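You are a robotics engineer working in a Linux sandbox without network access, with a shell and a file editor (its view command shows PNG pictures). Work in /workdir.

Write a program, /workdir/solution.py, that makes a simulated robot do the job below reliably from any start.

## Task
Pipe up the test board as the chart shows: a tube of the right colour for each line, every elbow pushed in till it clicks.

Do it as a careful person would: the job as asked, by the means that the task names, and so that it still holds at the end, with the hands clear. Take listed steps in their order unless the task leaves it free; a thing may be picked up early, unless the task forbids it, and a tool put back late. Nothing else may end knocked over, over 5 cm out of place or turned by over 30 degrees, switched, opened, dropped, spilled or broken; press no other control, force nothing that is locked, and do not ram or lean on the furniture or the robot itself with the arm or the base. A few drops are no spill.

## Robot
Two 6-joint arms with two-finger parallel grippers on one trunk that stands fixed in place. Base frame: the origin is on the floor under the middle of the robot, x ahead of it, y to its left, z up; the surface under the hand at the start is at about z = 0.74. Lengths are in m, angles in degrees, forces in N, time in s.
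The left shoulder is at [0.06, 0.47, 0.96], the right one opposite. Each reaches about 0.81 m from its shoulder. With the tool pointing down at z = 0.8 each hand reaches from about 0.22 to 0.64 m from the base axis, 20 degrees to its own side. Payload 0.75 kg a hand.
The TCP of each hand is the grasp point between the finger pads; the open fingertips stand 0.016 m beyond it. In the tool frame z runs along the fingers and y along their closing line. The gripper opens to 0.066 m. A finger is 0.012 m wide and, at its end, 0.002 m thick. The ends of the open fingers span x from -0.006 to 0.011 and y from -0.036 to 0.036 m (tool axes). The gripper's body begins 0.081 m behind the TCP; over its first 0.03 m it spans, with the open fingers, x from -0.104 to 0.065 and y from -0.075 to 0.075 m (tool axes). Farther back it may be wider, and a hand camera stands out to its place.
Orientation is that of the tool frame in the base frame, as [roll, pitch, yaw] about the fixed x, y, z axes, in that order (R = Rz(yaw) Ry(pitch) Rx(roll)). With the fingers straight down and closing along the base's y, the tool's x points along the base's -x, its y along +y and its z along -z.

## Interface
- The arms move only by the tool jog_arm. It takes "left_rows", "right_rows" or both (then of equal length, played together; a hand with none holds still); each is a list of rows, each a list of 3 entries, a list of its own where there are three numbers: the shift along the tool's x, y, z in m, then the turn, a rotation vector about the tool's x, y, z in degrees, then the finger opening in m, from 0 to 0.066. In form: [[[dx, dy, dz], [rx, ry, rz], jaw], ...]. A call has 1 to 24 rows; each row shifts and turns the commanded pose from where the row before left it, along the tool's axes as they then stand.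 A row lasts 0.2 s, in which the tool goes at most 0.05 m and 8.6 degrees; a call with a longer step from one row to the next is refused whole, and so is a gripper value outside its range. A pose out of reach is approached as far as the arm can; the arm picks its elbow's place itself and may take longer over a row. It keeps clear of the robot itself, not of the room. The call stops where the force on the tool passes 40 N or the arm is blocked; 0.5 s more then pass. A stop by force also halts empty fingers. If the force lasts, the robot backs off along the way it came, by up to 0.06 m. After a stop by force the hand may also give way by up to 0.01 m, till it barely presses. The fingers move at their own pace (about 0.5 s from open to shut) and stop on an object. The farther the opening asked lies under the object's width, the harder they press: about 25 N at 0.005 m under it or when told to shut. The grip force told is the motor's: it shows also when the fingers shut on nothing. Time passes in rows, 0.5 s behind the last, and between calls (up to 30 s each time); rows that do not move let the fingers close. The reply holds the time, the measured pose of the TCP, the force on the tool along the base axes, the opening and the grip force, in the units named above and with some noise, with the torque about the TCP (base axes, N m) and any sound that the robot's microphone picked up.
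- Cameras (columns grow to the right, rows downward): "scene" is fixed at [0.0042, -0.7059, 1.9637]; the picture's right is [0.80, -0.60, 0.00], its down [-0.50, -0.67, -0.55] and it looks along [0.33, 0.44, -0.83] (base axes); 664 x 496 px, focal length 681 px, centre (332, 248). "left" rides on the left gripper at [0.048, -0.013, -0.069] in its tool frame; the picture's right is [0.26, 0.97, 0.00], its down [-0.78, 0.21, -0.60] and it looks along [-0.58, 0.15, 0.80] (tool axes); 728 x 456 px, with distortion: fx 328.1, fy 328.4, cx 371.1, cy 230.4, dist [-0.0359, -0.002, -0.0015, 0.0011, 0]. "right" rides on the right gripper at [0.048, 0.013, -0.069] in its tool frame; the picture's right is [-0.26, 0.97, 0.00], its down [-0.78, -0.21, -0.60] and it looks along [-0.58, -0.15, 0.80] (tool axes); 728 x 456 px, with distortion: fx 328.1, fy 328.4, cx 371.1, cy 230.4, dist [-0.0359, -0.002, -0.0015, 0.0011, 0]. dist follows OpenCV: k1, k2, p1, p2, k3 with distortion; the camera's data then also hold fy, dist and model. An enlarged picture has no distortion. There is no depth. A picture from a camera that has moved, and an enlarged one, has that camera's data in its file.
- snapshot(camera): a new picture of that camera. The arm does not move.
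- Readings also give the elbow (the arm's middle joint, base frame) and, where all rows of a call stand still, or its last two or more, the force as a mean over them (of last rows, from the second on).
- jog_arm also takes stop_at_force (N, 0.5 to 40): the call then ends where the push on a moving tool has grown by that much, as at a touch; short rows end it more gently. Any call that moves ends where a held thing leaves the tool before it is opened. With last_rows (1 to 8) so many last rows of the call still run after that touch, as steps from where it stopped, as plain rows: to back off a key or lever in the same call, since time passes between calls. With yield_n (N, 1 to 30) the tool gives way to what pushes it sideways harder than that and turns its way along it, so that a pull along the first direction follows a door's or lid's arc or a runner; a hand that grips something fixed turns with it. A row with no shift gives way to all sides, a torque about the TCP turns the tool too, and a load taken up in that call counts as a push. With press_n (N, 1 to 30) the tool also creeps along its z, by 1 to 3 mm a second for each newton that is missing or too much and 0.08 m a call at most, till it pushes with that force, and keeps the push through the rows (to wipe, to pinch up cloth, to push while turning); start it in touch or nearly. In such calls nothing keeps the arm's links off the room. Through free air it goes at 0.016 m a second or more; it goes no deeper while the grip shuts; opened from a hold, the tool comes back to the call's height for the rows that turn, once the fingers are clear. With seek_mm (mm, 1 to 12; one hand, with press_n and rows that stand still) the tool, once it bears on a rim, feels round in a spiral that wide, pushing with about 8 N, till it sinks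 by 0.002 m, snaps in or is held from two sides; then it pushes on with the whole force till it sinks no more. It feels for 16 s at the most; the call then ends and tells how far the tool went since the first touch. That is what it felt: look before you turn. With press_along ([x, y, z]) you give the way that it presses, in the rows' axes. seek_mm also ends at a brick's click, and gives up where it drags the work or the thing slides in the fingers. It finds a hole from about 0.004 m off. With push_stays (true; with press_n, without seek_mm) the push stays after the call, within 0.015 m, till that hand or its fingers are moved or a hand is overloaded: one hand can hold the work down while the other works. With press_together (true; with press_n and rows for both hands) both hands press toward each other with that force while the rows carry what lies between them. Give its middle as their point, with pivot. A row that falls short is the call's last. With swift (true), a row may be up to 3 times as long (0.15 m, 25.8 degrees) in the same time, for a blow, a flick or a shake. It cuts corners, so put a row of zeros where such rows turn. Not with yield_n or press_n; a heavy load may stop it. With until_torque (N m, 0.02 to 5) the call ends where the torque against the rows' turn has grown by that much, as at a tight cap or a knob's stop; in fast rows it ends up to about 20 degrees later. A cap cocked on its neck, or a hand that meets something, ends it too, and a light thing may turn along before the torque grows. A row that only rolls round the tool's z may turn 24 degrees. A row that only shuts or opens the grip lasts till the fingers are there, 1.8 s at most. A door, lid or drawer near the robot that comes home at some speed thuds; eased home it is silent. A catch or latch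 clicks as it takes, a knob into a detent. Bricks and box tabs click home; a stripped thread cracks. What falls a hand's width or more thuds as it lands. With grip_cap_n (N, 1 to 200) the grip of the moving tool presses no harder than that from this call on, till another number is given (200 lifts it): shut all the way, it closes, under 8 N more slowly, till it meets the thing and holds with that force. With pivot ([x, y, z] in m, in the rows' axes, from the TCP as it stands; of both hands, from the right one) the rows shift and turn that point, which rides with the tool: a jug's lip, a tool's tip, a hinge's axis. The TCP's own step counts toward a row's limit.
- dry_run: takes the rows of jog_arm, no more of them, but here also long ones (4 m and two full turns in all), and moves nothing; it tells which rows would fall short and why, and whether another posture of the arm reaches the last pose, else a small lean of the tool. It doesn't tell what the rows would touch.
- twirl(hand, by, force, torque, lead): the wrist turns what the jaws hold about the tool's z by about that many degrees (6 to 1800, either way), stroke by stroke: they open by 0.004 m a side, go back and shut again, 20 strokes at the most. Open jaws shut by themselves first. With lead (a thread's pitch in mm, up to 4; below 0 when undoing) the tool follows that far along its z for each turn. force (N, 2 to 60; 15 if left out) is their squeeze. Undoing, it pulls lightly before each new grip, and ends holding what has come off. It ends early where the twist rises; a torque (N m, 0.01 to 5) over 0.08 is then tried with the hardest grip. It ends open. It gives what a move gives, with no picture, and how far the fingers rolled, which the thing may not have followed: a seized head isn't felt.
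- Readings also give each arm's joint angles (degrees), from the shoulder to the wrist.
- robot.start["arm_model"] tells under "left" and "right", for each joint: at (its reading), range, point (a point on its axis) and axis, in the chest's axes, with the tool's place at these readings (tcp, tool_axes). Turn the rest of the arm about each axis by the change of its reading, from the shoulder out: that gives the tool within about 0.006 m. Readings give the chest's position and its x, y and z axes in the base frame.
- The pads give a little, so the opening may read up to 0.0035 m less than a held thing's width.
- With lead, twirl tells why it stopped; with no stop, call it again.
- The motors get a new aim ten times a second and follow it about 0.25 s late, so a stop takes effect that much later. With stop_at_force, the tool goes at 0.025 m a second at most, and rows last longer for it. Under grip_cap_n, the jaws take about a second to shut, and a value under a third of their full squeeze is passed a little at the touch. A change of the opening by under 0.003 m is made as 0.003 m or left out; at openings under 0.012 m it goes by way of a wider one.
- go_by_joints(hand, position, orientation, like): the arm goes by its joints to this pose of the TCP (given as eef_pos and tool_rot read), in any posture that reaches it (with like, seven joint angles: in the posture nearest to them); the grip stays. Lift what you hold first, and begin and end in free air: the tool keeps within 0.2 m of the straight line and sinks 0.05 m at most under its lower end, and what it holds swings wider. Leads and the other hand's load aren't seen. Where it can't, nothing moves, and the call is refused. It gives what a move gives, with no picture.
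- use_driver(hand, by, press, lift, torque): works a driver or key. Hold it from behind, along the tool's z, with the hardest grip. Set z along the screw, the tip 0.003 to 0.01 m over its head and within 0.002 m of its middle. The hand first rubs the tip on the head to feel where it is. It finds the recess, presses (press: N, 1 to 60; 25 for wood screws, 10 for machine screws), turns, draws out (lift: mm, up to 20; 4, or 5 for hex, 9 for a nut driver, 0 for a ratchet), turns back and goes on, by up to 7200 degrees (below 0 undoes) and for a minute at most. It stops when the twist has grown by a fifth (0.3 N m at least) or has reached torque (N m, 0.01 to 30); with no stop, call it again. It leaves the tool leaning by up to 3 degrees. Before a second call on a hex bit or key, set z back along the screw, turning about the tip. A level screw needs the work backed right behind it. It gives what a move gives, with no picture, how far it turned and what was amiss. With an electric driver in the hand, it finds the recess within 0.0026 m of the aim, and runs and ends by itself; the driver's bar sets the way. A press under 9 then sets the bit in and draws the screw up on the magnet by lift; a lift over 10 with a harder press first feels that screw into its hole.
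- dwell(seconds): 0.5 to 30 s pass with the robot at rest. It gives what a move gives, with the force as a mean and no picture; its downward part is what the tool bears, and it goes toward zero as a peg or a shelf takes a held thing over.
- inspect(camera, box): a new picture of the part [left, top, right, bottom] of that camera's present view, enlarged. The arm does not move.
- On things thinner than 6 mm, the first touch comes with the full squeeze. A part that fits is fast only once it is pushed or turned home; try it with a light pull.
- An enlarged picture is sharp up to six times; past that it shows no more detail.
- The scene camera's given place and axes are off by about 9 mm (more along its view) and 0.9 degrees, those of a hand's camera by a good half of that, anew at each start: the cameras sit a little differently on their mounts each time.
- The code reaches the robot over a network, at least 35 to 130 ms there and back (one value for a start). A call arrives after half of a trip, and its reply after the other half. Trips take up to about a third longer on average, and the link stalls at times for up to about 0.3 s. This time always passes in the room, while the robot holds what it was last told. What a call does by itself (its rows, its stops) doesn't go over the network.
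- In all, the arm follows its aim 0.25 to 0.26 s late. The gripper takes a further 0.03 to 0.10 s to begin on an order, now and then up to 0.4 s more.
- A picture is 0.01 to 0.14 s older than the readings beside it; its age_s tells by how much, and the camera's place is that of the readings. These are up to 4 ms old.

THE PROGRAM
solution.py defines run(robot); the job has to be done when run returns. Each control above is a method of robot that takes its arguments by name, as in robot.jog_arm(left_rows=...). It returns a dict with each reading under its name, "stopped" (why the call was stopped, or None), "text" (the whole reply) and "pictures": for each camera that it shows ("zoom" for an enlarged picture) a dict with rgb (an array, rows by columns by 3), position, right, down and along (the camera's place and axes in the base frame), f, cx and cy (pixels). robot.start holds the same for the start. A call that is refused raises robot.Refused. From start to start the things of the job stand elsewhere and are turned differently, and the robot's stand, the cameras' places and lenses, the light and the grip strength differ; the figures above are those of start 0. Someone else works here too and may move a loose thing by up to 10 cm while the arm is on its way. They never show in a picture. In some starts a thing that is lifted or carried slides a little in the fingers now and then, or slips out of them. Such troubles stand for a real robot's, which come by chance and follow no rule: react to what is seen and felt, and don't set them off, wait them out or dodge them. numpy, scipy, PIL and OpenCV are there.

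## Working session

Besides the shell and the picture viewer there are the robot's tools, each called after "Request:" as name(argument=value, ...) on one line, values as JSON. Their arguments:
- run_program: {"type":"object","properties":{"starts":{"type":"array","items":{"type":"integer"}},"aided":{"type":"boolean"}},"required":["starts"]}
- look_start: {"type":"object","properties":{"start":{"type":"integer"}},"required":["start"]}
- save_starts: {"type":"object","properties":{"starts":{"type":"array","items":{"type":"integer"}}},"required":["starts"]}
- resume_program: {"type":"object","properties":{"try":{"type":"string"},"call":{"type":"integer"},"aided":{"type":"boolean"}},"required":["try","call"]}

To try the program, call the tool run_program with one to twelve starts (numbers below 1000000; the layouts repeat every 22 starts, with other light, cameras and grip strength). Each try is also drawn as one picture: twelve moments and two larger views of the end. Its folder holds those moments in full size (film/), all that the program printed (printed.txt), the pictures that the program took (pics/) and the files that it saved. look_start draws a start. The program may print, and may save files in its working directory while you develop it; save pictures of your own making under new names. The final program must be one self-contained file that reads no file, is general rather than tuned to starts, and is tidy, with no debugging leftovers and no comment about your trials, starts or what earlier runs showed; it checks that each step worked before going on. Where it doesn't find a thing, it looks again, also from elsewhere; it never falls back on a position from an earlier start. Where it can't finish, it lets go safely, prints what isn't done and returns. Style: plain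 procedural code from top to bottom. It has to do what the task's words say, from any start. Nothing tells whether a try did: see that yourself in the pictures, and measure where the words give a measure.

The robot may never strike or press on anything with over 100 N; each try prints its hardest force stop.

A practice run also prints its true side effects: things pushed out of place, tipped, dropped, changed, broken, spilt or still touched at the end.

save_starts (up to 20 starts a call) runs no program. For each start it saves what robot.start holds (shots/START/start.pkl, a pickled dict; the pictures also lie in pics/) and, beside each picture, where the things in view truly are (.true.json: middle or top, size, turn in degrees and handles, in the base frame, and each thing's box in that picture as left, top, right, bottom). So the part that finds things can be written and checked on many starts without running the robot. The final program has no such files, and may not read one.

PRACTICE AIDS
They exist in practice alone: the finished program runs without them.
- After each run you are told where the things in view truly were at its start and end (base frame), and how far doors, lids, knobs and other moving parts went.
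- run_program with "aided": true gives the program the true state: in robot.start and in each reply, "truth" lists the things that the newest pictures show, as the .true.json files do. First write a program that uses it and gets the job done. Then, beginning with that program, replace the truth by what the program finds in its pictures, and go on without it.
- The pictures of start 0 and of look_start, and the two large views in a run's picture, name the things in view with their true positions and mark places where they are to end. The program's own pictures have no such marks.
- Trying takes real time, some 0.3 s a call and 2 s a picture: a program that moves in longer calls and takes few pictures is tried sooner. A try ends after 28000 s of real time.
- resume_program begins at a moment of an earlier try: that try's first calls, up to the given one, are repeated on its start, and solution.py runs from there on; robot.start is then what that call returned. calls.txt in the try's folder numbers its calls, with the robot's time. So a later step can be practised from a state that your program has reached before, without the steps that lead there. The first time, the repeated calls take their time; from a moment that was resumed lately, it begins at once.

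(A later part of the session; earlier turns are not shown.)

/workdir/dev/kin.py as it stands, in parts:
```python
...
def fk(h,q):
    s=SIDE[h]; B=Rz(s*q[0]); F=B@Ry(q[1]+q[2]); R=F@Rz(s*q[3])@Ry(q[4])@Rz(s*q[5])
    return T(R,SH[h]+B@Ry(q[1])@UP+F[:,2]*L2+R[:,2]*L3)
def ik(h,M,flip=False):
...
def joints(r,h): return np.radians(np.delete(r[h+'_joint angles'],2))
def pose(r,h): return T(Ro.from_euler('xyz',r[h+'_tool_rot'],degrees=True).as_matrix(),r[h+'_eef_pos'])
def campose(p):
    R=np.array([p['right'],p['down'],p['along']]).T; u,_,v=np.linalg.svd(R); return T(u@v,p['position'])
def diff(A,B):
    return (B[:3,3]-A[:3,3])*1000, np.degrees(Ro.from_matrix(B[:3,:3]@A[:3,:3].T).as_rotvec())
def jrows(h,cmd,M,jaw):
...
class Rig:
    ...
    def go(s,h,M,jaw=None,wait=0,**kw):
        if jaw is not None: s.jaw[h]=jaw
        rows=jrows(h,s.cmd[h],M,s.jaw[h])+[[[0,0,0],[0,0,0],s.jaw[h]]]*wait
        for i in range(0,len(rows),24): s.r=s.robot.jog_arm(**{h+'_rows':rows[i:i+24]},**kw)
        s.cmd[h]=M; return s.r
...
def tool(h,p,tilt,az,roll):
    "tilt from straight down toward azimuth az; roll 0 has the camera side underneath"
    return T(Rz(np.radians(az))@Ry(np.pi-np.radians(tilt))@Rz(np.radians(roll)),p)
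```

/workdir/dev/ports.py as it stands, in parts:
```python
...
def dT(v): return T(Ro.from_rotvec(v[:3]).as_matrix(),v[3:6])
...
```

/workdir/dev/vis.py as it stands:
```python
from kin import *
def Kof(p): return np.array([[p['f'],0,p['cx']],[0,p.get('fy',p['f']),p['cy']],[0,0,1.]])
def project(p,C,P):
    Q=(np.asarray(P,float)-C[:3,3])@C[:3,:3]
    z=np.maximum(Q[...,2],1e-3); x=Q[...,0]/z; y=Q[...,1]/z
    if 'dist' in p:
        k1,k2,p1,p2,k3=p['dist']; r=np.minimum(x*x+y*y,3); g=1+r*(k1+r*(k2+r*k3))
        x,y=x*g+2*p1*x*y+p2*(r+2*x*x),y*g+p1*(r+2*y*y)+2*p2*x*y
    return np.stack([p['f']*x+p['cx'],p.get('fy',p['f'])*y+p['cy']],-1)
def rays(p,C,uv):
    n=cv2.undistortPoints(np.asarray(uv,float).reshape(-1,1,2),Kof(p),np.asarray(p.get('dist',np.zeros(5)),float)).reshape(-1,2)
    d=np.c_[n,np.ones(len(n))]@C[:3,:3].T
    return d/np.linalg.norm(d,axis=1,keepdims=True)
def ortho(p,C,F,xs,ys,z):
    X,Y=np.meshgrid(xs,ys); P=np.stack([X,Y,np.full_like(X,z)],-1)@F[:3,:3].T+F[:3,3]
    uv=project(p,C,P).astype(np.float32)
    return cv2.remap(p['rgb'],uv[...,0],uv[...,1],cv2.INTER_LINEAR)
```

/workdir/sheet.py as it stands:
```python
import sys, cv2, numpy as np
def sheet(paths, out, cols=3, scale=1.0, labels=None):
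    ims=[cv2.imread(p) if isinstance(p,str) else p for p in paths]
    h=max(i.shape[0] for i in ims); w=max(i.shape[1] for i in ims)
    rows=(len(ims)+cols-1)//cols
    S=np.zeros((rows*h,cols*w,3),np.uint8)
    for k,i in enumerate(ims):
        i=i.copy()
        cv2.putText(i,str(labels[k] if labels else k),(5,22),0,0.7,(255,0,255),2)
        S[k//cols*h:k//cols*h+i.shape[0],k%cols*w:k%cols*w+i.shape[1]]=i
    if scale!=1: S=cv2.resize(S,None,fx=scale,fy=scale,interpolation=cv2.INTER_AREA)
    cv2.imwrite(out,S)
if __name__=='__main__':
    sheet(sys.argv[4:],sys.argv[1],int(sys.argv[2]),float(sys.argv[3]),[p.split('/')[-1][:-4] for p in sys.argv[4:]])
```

```bash
cd /workdir/dev; sed -i "s/^PORT=.*/PORT={'X':(-49,0,0),'A':(-16,0,0),'B':(17,0,0),'P':(50,0,0),'G':(-49,70,0),'C':(105,74,0),'1':(-109,48,0),'2':(-109,-10,0),'3':(-109,-68,0),'UP':(105,-6,0),'DOWN':(105,-66,0),'IN':(-49,-78,0),'OUT':(-13,-78,0),'AUX':(25,-78,0)}/" ports.py
cat > armfit.py <<'E'
from ports import *
out=pickle.load(open('obs.pkl','rb'))
def frames(h,q):
    s=SIDE[h]; B=Rz(s*q[0]); U=B@Ry(q[1]); F=B@Ry(q[1]+q[2]); G=F@Rz(s*q[3]); H=G@Ry(q[4]); R=H@Rz(s*q[5])
    e=SH[h]+U@UP; w=e+F[:,2]*L2
    ax=[s*B[:,2],B[:,1],B[:,1],s*F[:,2],G[:,1],s*H[:,2]]; pt=[SH[h],SH[h],e,w,w,w]
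    return ax,pt,U,F,R,e,w
def torque(h,q):
    ax,pt,U,F,R,e,w=frames(h,q)
    ms=[(0.8,SH[h]+U@[0.02,0,0.21],1),(0.32,e+F[:,2]*0.105,2),(0.41,e+F[:,2]*0.25,3),(0.12,w+R[:,2]*0.047,4),(0.6,w+R@[-0.012,0,0.10],5)]
    return np.array([sum(ax[j]@np.cross(c-pt[j],[0,0,-9.81*m]) for m,c,k in ms if k>=j) for j in range(6)])
def prep(st):
    F,obs=out[st]; obs=[o for o in obs if len(o['ids'])>=7]
    L=pickle.load(open(f'../runs/004_start{st}/log.pkl','rb'))
    for o in obs:
        h=o['h']; B=inv(F)@o['C']
        s=least_squares(lambda v:(project(o['p'],B@dT(v),PM[o['ids']])-o['uv']).ravel(),np.zeros(6),loss='soft_l1',f_scale=0.2)
        o['B']=B@dT(s.x); o['q']=ik(h,pose(o['r'],h)); o['qj']=joints(o['r'],h); o['qc']=ik(h,o['cmd']); o['tau']=torque(h,o['q']); o['Cr']=campose(o['p'])
        o['qcam']=ik(h,o['Cr']@inv(CAM[h]))
        o['dir']=np.sign(o['q']-joints(L[o['k']-1][2],h))
    return F,obs
if __name__=='__main__':
    pickle.dump({st:prep(st) for st in out},open('obs2.pkl','wb'))
E
python3 armfit.py; cat > armfit2.py <<'E'
from armfit import *
D=pickle.load(open('obs2.pkl','rb'))
def fit(st,feats,key='q',show=False):
    F,obs=D[st]; n=6+6*len(feats)
    def res(x):
        Fb=T(Rz(x[0]),x[1:4]); Fb=T(Fb[:3,:3]@F[:3,:3],F[:3,3]+x[1:4]); r=[]
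        for o in obs:
            y=x[4:][(o['h']=='left')*n:][:n]
            q=o[key]+sum(y[6+6*i:12+6*i]*f(o) for i,f in enumerate(feats))
            C=fk(o['h'],q)@CAM[o['h']]@dT(y[:6]); C=inv(Fb)@C
            E=C@inv(o['B']); r.append(np.r_[E[:3,3]*1000/0.5,np.degrees(Ro.from_matrix(E[:3,:3]).as_rotvec())/0.2])
        return np.r_[np.ravel(r),x[4:]*10]
    s=least_squares(res,np.zeros(4+2*n),loss='soft_l1')
    r=s.fun[:6*len(obs)].reshape(-1,6)*[.5,.5,.5,.2,.2,.2]
    print(st,'rms',np.sqrt((r**2).mean(0)).round(2),'z',F[2,3]+s.x[3])
    if show:
      for a in (0,1):
        y=s.x[4:][a*n:][:n]; print('  cam',np.degrees(y[:3]).round(2),(y[3:6]*1000).round(1))
        for i in range(len(feats)): print('    ',np.degrees(y[6+6*i:12+6*i]).round(2))
    return s,r
one=lambda o:1; tau=lambda o:o['tau']; sg=lambda o:np.tanh(o['tau']/0.02); dr=lambda o:o['dir']
if __name__=='__main__':
  for st in D:
    fit(st,[one]); fit(st,[one,tau],show=True); fit(st,[one,tau],'qcam'); fit(st,[one,tau,sg,dr],show=True)
E
time python3 armfit2.py
```

```text
0 rms [0.27 0.29 0.25 0.11 0.12 0.05] z 0.7718410723975218
0 rms [0.25 0.29 0.23 0.11 0.11 0.05] z 0.7713475665869036
  cam [-0.04 -1.39  1.83] [1.2 1.6 0.8]
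     [-0.57  0.35  0.36 -0.95  1.68  2.4 ]
     [-0.   -0.01 -0.14  0.07  0.03  0.59]
  cam [0.06 0.52 0.74] [-2.7  1.1  1.5]
     [ 0.42 -0.03  0.57  0.69 -2.28 -0.27]
     [ 0.    0.   -0.09  0.01  0.09  0.29]
0 rms [0.23 0.29 0.24 0.11 0.11 0.04] z 0.7715910679051522
0 rms [0.23 0.28 0.23 0.1  0.11 0.05] z 0.7712184616386835
  cam [-0.04 -1.38  1.83] [1.1 1.6 0.9]
     [-0.58  0.18  0.11 -0.96  1.68  2.4 ]
     [ 0.   -0.01 -0.1   0.06  0.05 -0.49]
     [ 0.    0.18  0.11  0.01 -0.01  0.03]
     [-0.    0.01  0.02  0.    0.    0.01]
  cam [0.06 0.52 0.73] [-2.7  1.2  1.3]
     [ 0.42  0.02  0.34  0.67 -1.88 -0.27]
     [-0.    0.   -0.14 -0.04  0.05  0.14]
     [ 0.    0.02  0.34  0.   -0.4   0.01]
     [-0.01  0.01  0.02 -0.   -0.01  0.  ]
3 rms [0.23 0.19 0.25 0.16 0.12 0.07] z 0.7723972044660965
3 rms [0.2  0.19 0.2  0.14 0.11 0.05] z 0.7742333101560733
  cam [-0.31  1.62 -0.79] [-4.1 -3.6  9.4]
     [-0.88 -0.67  0.72  2.28 -0.42 -1.64]
     [ 0.    0.02 -0.   -0.31 -0.39 -0.1 ]
  cam [ 0.24 -0.57 -0.04] [ 1.1  2.3 -1. ]
     [-0.56 -0.41 -0.04  1.59  0.75 -0.31]
     [ 0.    0.02 -0.01  0.13  0.04  0.29]
3 rms [0.18 0.18 0.22 0.14 0.11 0.05] z 0.7733505015302257
3 rms [0.17 0.19 0.21 0.14 0.11 0.05] z 0.7741911527540629
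  cam [-0.31  1.62 -0.79] [-4.1 -3.6  9.4]
     [-0.87 -0.33  0.34  2.28 -0.43 -1.64]
     [ 0.    0.02  0.01 -0.3  -0.29  0.31]
     [-0.   -0.33  0.34 -0.   -0.02 -0.03]
     [-0.    0.01  0.01  0.    0.01  0.02]
  cam [ 0.25 -0.57 -0.03] [ 1.1  2.2 -1. ]
     [-0.57 -0.19 -0.08  1.6  -0.75 -0.31]
     [ 0.    0.01  0.04  0.1  -0.13  0.26]
     [ 0.   -0.19 -0.08 -0.01  1.51 -0.  ]
     [-0.    0.   -0.01 -0.02  0.    0.01]
5 rms [0.3  0.22 0.25 0.16 0.15 0.08] z 0.7736102056900893
5 rms [0.21 0.26 0.25 0.16 0.15 0.07] z 0.7739743421561364
  cam [ 0.11  0.39 -1.  ] [4.7 4.4 4.4]
     [ 0.19  0.25 -0.54 -1.66 -0.84 -1.03]
     [-0.   -0.01  0.04  0.   -0.13  0.7 ]
  cam [-0.6  -0.07  0.87] [  1.2   5.2 -10.1]
     [-1.58  0.26 -0.41  4.22 -1.37 -0.74]
     [-0.   -0.02  0.07 -0.58 -0.85  0.86]
5 rms [0.24 0.28 0.21 0.16 0.14 0.06] z 0.773485951769873
5 rms [0.24 0.21 0.2  0.15 0.14 0.07] z 0.7739124379417344
  cam [ 0.1   0.39 -1.01] [4.7 4.4 4.4]
     [ 0.19  0.12 -0.31 -1.66 -0.85 -1.04]
     [-0.   -0.01  0.06  0.03 -0.04  0.75]
     [ 0.    0.12 -0.31 -0.   -0.02 -0.02]
     [-0.   -0.   -0.    0.   -0.    0.02]
  cam [-0.59 -0.06  0.87] [  1.3   5.4 -10.4]
     [-1.57  0.19 -0.21  4.2  -0.36 -0.74]
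     [ 0.   -0.02  0.05 -0.72 -0.81  0.5 ]
     [-0.    0.19 -0.21  0.02 -1.02  0.02]
     [-0.02  0.04  0.06 -0.02  0.03  0.01]
real	1m8.976s
user	1m27.687s
sys	0m0.107s
```

```bash
cd /workdir/dev; cat > plot.py <<'E'
import numpy as np, cv2
def scatter(series,w=460,h=320,title='',line=False):
    im=np.full((h,w,3),255,np.uint8); X=np.concatenate([s[0] for s in series]); Y=np.concatenate([s[1] for s in series])
    x0,x1,y0,y1=X.min(),X.max()+1e-9,Y.min(),Y.max()+1e-9
    fx=lambda x:int(45+(x-x0)/(x1-x0)*(w-55)); fy=lambda y:int(h-22-(y-y0)/(y1-y0)*(h-45))
    for t in np.linspace(0,1,5):
        cv2.putText(im,'%.3g'%(x0+t*(x1-x0)),(fx(x0+t*(x1-x0))-20,h-5),0,0.4,(0,0,0)); cv2.putText(im,'%.3g'%(y0+t*(y1-y0)),(0,fy(y0+t*(y1-y0))),0,0.4,(0,0,0))
        cv2.line(im,(45,fy(y0+t*(y1-y0))),(w,fy(y0+t*(y1-y0))),(225,225,225))
    for s,c in zip(series,[(0,0,255),(255,0,0),(0,160,0),(0,0,0),(200,0,200),(0,160,200)]*5):
        pts=[(fx(x),fy(y)) for x,y in zip(*s)]
        for p in pts: cv2.circle(im,p,2,c,-1)
        if line: cv2.polylines(im,[np.array(pts)],False,c)
    cv2.putText(im,title,(100,14),0,0.5,(0,0,0)); return im
def grid(ims,cols,out):
    while len(ims)%cols: ims.append(np.zeros_like(ims[0]))
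    cv2.imwrite(out,np.vstack([np.hstack(ims[i:i+cols]) for i in range(0,len(ims),cols)]))
E
python3 -c "
from armfit import *; from plot import *
R=[]
for st in (0,3,5):
    L=pickle.load(open(f'../runs/004_start{st}/log.pkl','rb'))
    for k in range(1,60):
        if k==30: continue
        h=L[k][0]; qc=ik(h,L[k][1]); q=joints(L[k][2],h); q0=ik(h,L[k-1][1])
        R.append(np.r_[st,np.degrees(qc-q),np.degrees(qc-q0),torque(h,q)])
R=np.array(R); ims=[]
for j in range(6): ims.append(scatter([(R[R[:,0]==s,7+j],R[R[:,0]==s,1+j]) for s in (0,3,5)],title=f'j{j+1} cmd-read vs move'))
for j in (1,2,4): ims.append(scatter([(R[R[:,7+j]*s>0,13+j],R[R[:,7+j]*s>0,1+j]) for s in (1,-1)],title=f'j{j+1} cmd-read vs tau'))
grid(ims,3,'../tmp/s1.png')
"
```

```text
(no output)
```

View /workdir/tmp/s1.png

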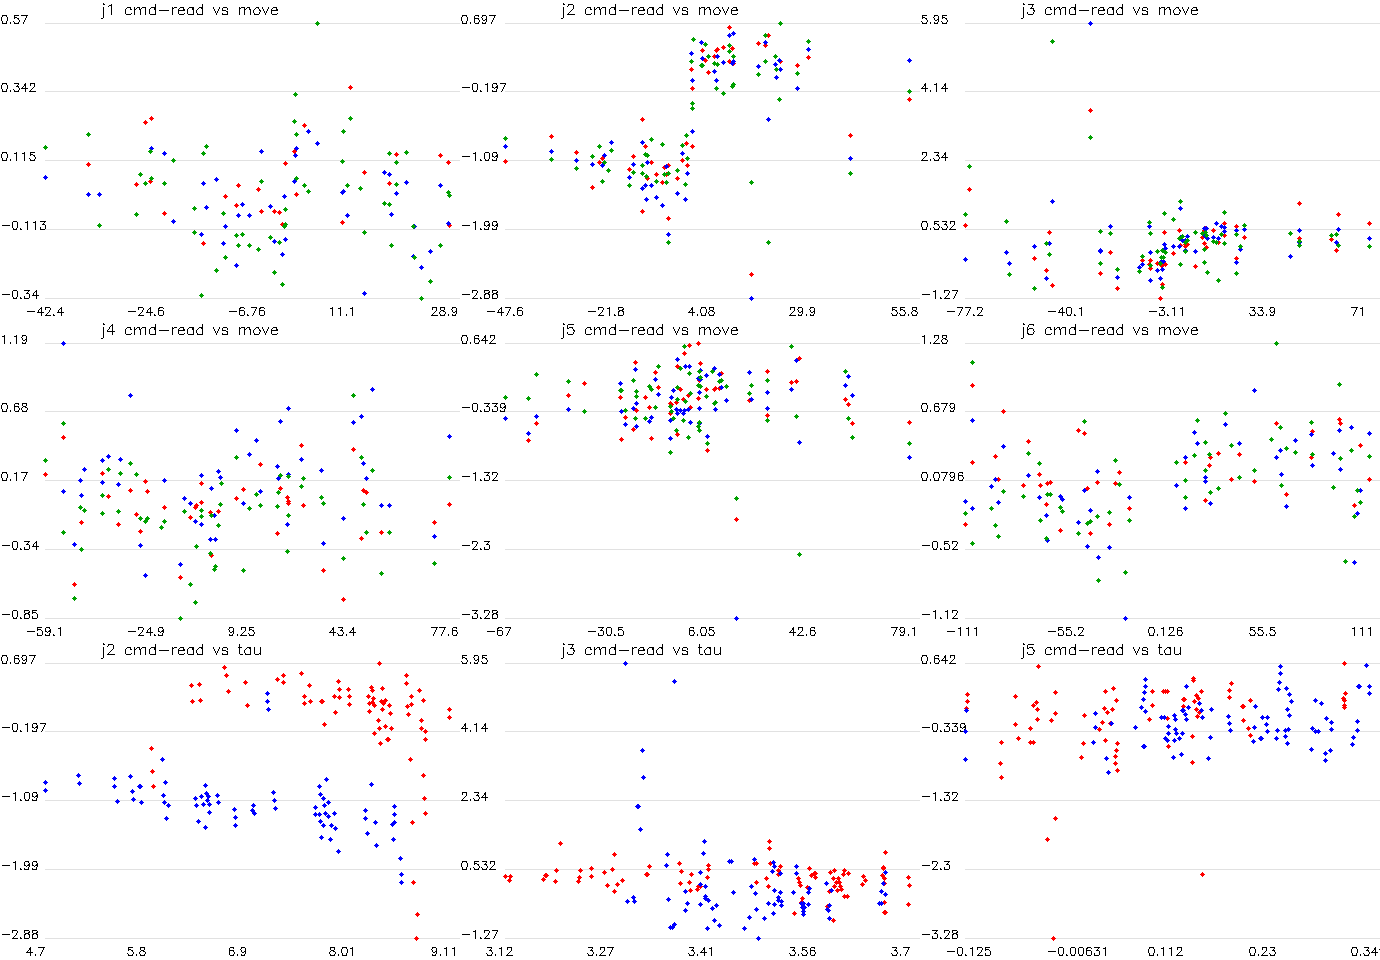

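```bash
cd /workdir/dev; python3 -c "
from armfit import *
for st in (0,3,5):
    L=pickle.load(open(f'../runs/004_start{st}/log.pkl','rb'))
    for h in SIDE:
        A=[];b=[];b2=[];rot=[];rot2=[]
        for l in L:
            if l[0]!=h: continue
            M=pose(l[2],h); C=campose(l[3]); Mj=fk(h,joints(l[2],h))
            A.append(np.c_[M[:3,:3],np.eye(3)]); b.append(C[:3,3]-M[:3,3]); b2.append(M[:3,3]-Mj[:3,3]); rot.append(Ro.from_matrix((inv(M)@C@inv(CAM[h]))[:3,:3]).as_rotvec()); rot2.append(Ro.from_matrix((inv(Mj)@M)[:3,:3]).as_rotvec())
        A=np.vstack(A)
        for bb in (b,b2):
            bb=np.concatenate(bb); x=np.linalg.lstsq(A,bb,rcond=None)[0]; print(st,h,(x*1000).round(2),(np.std(A@x-bb)*1000).round(2))
        print('   rot',np.degrees(np.mean(rot,0)).round(3),np.degrees(np.std(rot,0)).round(3),np.degrees(np.mean(rot2,0)).round(3),np.degrees(np.std(rot2,0)).round(3))
print(L[0][2].keys())
"
```

```text
0 left [ 47.79 -12.65 -69.3    0.05  -0.7    1.02] 0.16
0 left [-0.11  0.06  0.09 -0.03  0.02  0.01] 0.27
   rot [ 0.019  0.001 -0.031] [0.04  0.041 0.03 ] [-0.007 -0.039 -0.052] [0.042 0.046 0.048]
0 right [ 47.79  12.67 -69.32  -0.31  -0.2   -1.24] 0.14
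0 right [-0.04 -0.01  0.08  0.05 -0.06  0.09] 0.3
   rot [-0.     0.019  0.006] [0.038 0.037 0.03 ] [ 0.001 -0.043  0.037] [0.051 0.057 0.057]
3 left [ 47.77 -12.65 -69.41  -0.45   0.71   1.1 ] 0.17
3 left [-0.15  0.02 -0.11  0.05 -0.03 -0.12] 0.27
   rot [ 0.002 -0.005 -0.039] [0.033 0.037 0.03 ] [-0.008 -0.058 -0.046] [0.041 0.048 0.043]
3 right [ 47.82  12.63 -69.46   0.25   0.36  -1.57] 0.14
3 right [-0.07 -0.03 -0.02  0.07  0.05 -0.03] 0.26
   rot [ 0.005  0.001 -0.019] [0.036 0.044 0.025] [-0.009 -0.048  0.038] [0.048 0.051 0.053]
5 left [ 47.77 -12.6  -69.3    0.11  -0.86   1.12] 0.17
5 left [ 0.05 -0.12  0.02  0.15  0.06  0.08] 0.27
   rot [ 0.033  0.004 -0.027] [0.037 0.04  0.031] [-0.003 -0.03  -0.029] [0.043 0.053 0.046]
5 right [ 47.81  12.63 -69.38  -0.4   -0.19  -1.46] 0.15
5 right [-0.09  0.09  0.09  0.07 -0.11 -0.  ] 0.3
   rot [-0.005  0.026  0.026] [0.044 0.04  0.029] [ 0.009 -0.041  0.043] [0.052 0.052 0.054]
dict_keys(['stopped', 'text', 't', 'left_eef_pos', 'left_tool_rot', 'left_ft_force', 'left_mean force', 'left_moment', 'left_opening', 'left_grasp_force', 'left_joint angles', 'left_elbow', 'right_eef_pos', 'right_tool_rot', 'right_ft_force', 'right_mean force', 'right_moment', 'right_opening', 'right_grasp_force', 'right_joint angles', 'right_elbow', "right joints allow a turn about the tool's z of", 'chest position', 'chest axes', 'truth'])
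```

```bash
cd /workdir; cat > solution.py <<'E'
import sys; sys.path.insert(0,'/workdir/dev')
from kin import *
def run(robot):
    g=Rig(robot); log=[]; out=open('out.txt','w')
    g.go('left',tool('left',[0.3,0.42,1.05],10,0,0))
    h='right'
    M=tool(h,[0.45,-0.05,0.87],30,47,20)
    r=robot.go_by_joints(hand=h,position=M[:3,3].tolist(),orientation=Ro.from_matrix(M[:3,:3]).as_euler('xyz',degrees=True).tolist())
    print(r['text'],file=out)
    g.cmd[h]=M; q0=ik(h,M)
    def rec(tag,r): log.append((tag,r['t'],ik(h,g.cmd[h]),ik(h,pose(r,h)),joints(r,h),r[h+'_ft_force']))
    rec('go',r)
    for i in range(4): rec('dwell',robot.dwell(seconds=2))
    d=0
    for step in [0.2]*10+[-0.2]*20+[0.2]*12+[1.5,-1.5,1.5,-3]:
        d+=step; rec('step',g.go(h,fk(h,q0+np.radians(d)*np.array([1,1,-1,1,1,1]))))
    for i in range(6): rec('dwell',robot.dwell(seconds=1+i))
    pickle.dump(log,open('log.pkl','wb'))
    # hands close together
    P=np.array([0.42,0.0,0.95])
    A=tool('right',P+[0,-0.10,0],60,70,0); B=tool('left',P+[0,0.10,0],60,-70,90)
    g.go('right',A,0.02); g.go('left',B,0.02)
    for d in [0.06,0.04,0.03,0.025,0.02]:
        A=tool('right',P+[0,-d,0],60,70,0); B=tool('left',P+[0,d,0],60,-70,90)
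        g.go('right',A); r=g.go('left',B)
        print(d,r['stopped'],diff(A,pose(r,'right')),diff(B,pose(r,'left')),[k for k in r if 'short' in k],file=out)
        robot.snapshot(camera='right'); robot.snapshot(camera='left')
    for d in [0.015,0.01,0.0,-0.01,-0.03]:
        B=tool('left',P+[0,d,0],60,-70,90)
        print(d,robot.dry_run(left_rows=jrows('left',g.cmd['left'],B,0.02))['text'],file=out)
    robot.inspect(camera='scene',box=[200,0,464,200])
E
```

```text
(no output)
```

Request:
run_program(starts=[3], aided=true)

```text
start 3: the program crashed; ended at 92 s after 85 calls; force stops 0; side effects: none; picture: runs/005_start3/film.png
truly, at the start (base frame, m): blue air tube middle [0.366, 0.219, 0.754]; blue elbow middle [0.267, 0.232, 0.753], turned -97.0 degrees; blue elbow middle [0.495, 0.209, 0.746], turned 166.0 degrees; blue air tube middle [0.64, -0.257, 0.743]; blue elbow middle [0.588, -0.142, 0.746], turned -179.0 degrees; blue elbow middle [0.624, -0.33, 0.747], turned 141.0 degrees; blue air tube middle [0.632, 0.353, 0.747]; blue elbow middle [0.513, 0.352, 0.747], turned 127.0 degrees; blue elbow middle [0.675, 0.383, 0.748], turned 177.0 degrees; yellow air tube middle [0.391, 0.128, 0.744]; yellow elbow middle [0.284, 0.112, 0.746], turned -151.0 degrees; yellow elbow middle [0.491, 0.158, 0.746], turned -92.0 degrees; yellow air tube middle [0.402, -0.384, 0.755]; yellow elbow middle [0.353, -0.372, 0.746], turned 150.0 degrees; yellow elbow middle [0.525, -0.387, 0.746], turned -180.0 degrees; red air tube middle [0.462, 0.323, 0.751]
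truly, at the end (base frame, m): blue air tube middle [0.366, 0.219, 0.754]; blue elbow middle [0.267, 0.232, 0.753], turned -97.0 degrees; blue elbow middle [0.495, 0.209, 0.746], turned 166.0 degrees; blue air tube middle [0.64, -0.257, 0.743]; blue elbow middle [0.588, -0.142, 0.746], turned -179.0 degrees; blue elbow middle [0.624, -0.33, 0.747], turned 141.0 degrees; blue air tube middle [0.632, 0.353, 0.747]; blue elbow middle [0.513, 0.352, 0.747], turned 127.0 degrees; blue elbow middle [0.675, 0.383, 0.748], turned 177.0 degrees; yellow air tube middle [0.391, 0.128, 0.744]; yellow elbow middle [0.284, 0.112, 0.746], turned -151.0 degrees; yellow elbow middle [0.491, 0.158, 0.746], turned -92.0 degrees; yellow air tube middle [0.402, -0.384, 0.755]; yellow elbow middle [0.353, -0.372, 0.746], turned 150.0 degrees; yellow elbow middle [0.525, -0.387, 0.746], turned -180.0 degrees; red air tube middle [0.462, 0.323, 0.751]
Traceback (most recent call last):
  File "solution.py", line 30, in run
    print(d,robot.dry_run(left_rows=jrows('left',g.cmd['left'],B,0.02))['text'],file=out)
                                    ~~~~~^^^^^^^^^^^^^^^^^^^^^^^^^^^^^
  File "/workdir/dev/kin.py", line 37, in jrows
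    P=[cmd]+[fk(h,q0+(q1-q0)*(i+1)/n) for i in range(n)]
                      ~~^~~
TypeError: unsupported operand type(s) for -: 'NoneType' and 'float'
```

```bash
cd /workdir/dev; R=../runs/005_start3; grep -v -E "^(left|right|chest)_?" $R/out.txt | cut -c1-260; python3 -c "
from kin import *; from plot import *
L=pickle.load(open('$R/log.pkl','rb'))
t=np.array([l[1] for l in L]); c=np.degrees([l[2] for l in L]); q=np.degrees([l[3] for l in L])
grid([scatter([(t,c[:,j]-c[0,j]),(t,q[:,j]-c[0,j])],title=f'j{j+1}',line=True) for j in range(6)],3,'../tmp/s1.png')
"; cd ..; python3 sheet.py tmp/s2.png 2 1.0 $(ls runs/005_start3/pics/*.png | tail -2)
```

```text
t: 3.7
0.06 None (array([-4.7, -2.5, -7.6]), array([-0.7227,  0.6431,  0.3035])) (array([-4.4,  2.5,  0.6]), array([ 0.162 , -0.1542, -0.2998])) []
0.04 None (array([-4.5, -2.7, -8.1]), array([-0.8919,  0.7614,  0.289 ])) (array([-3. ,  2.8,  0.7]), array([ 0.1624, -0.1537,  0.0002])) []
0.03 None (array([-2.9, -3.7, -7.7]), array([-0.8152,  0.6794,  0.1032])) (array([-2.4,  3.2,  0.9]), array([ 0.1624, -0.1537,  0.0002])) []
0.025 None (array([-2.9, -4.2, -8.5]), array([-0.8328,  0.6318,  0.017 ])) (array([-1.6,  3.5,  0.7]), array([ 0.1625, -0.1536,  0.1002])) []
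0.02 None (array([-2.2, -4.2, -8.6]), array([-0.9082,  0.7153,  0.0029])) (array([-1.3,  3.3,  1.1]), array([ 0.2907, -0.2133,  0.1005])) []
0.015 every row is in reach
0.01 every row is in reach
0.0 every row is in reach
-0.01 every row is in reach
```

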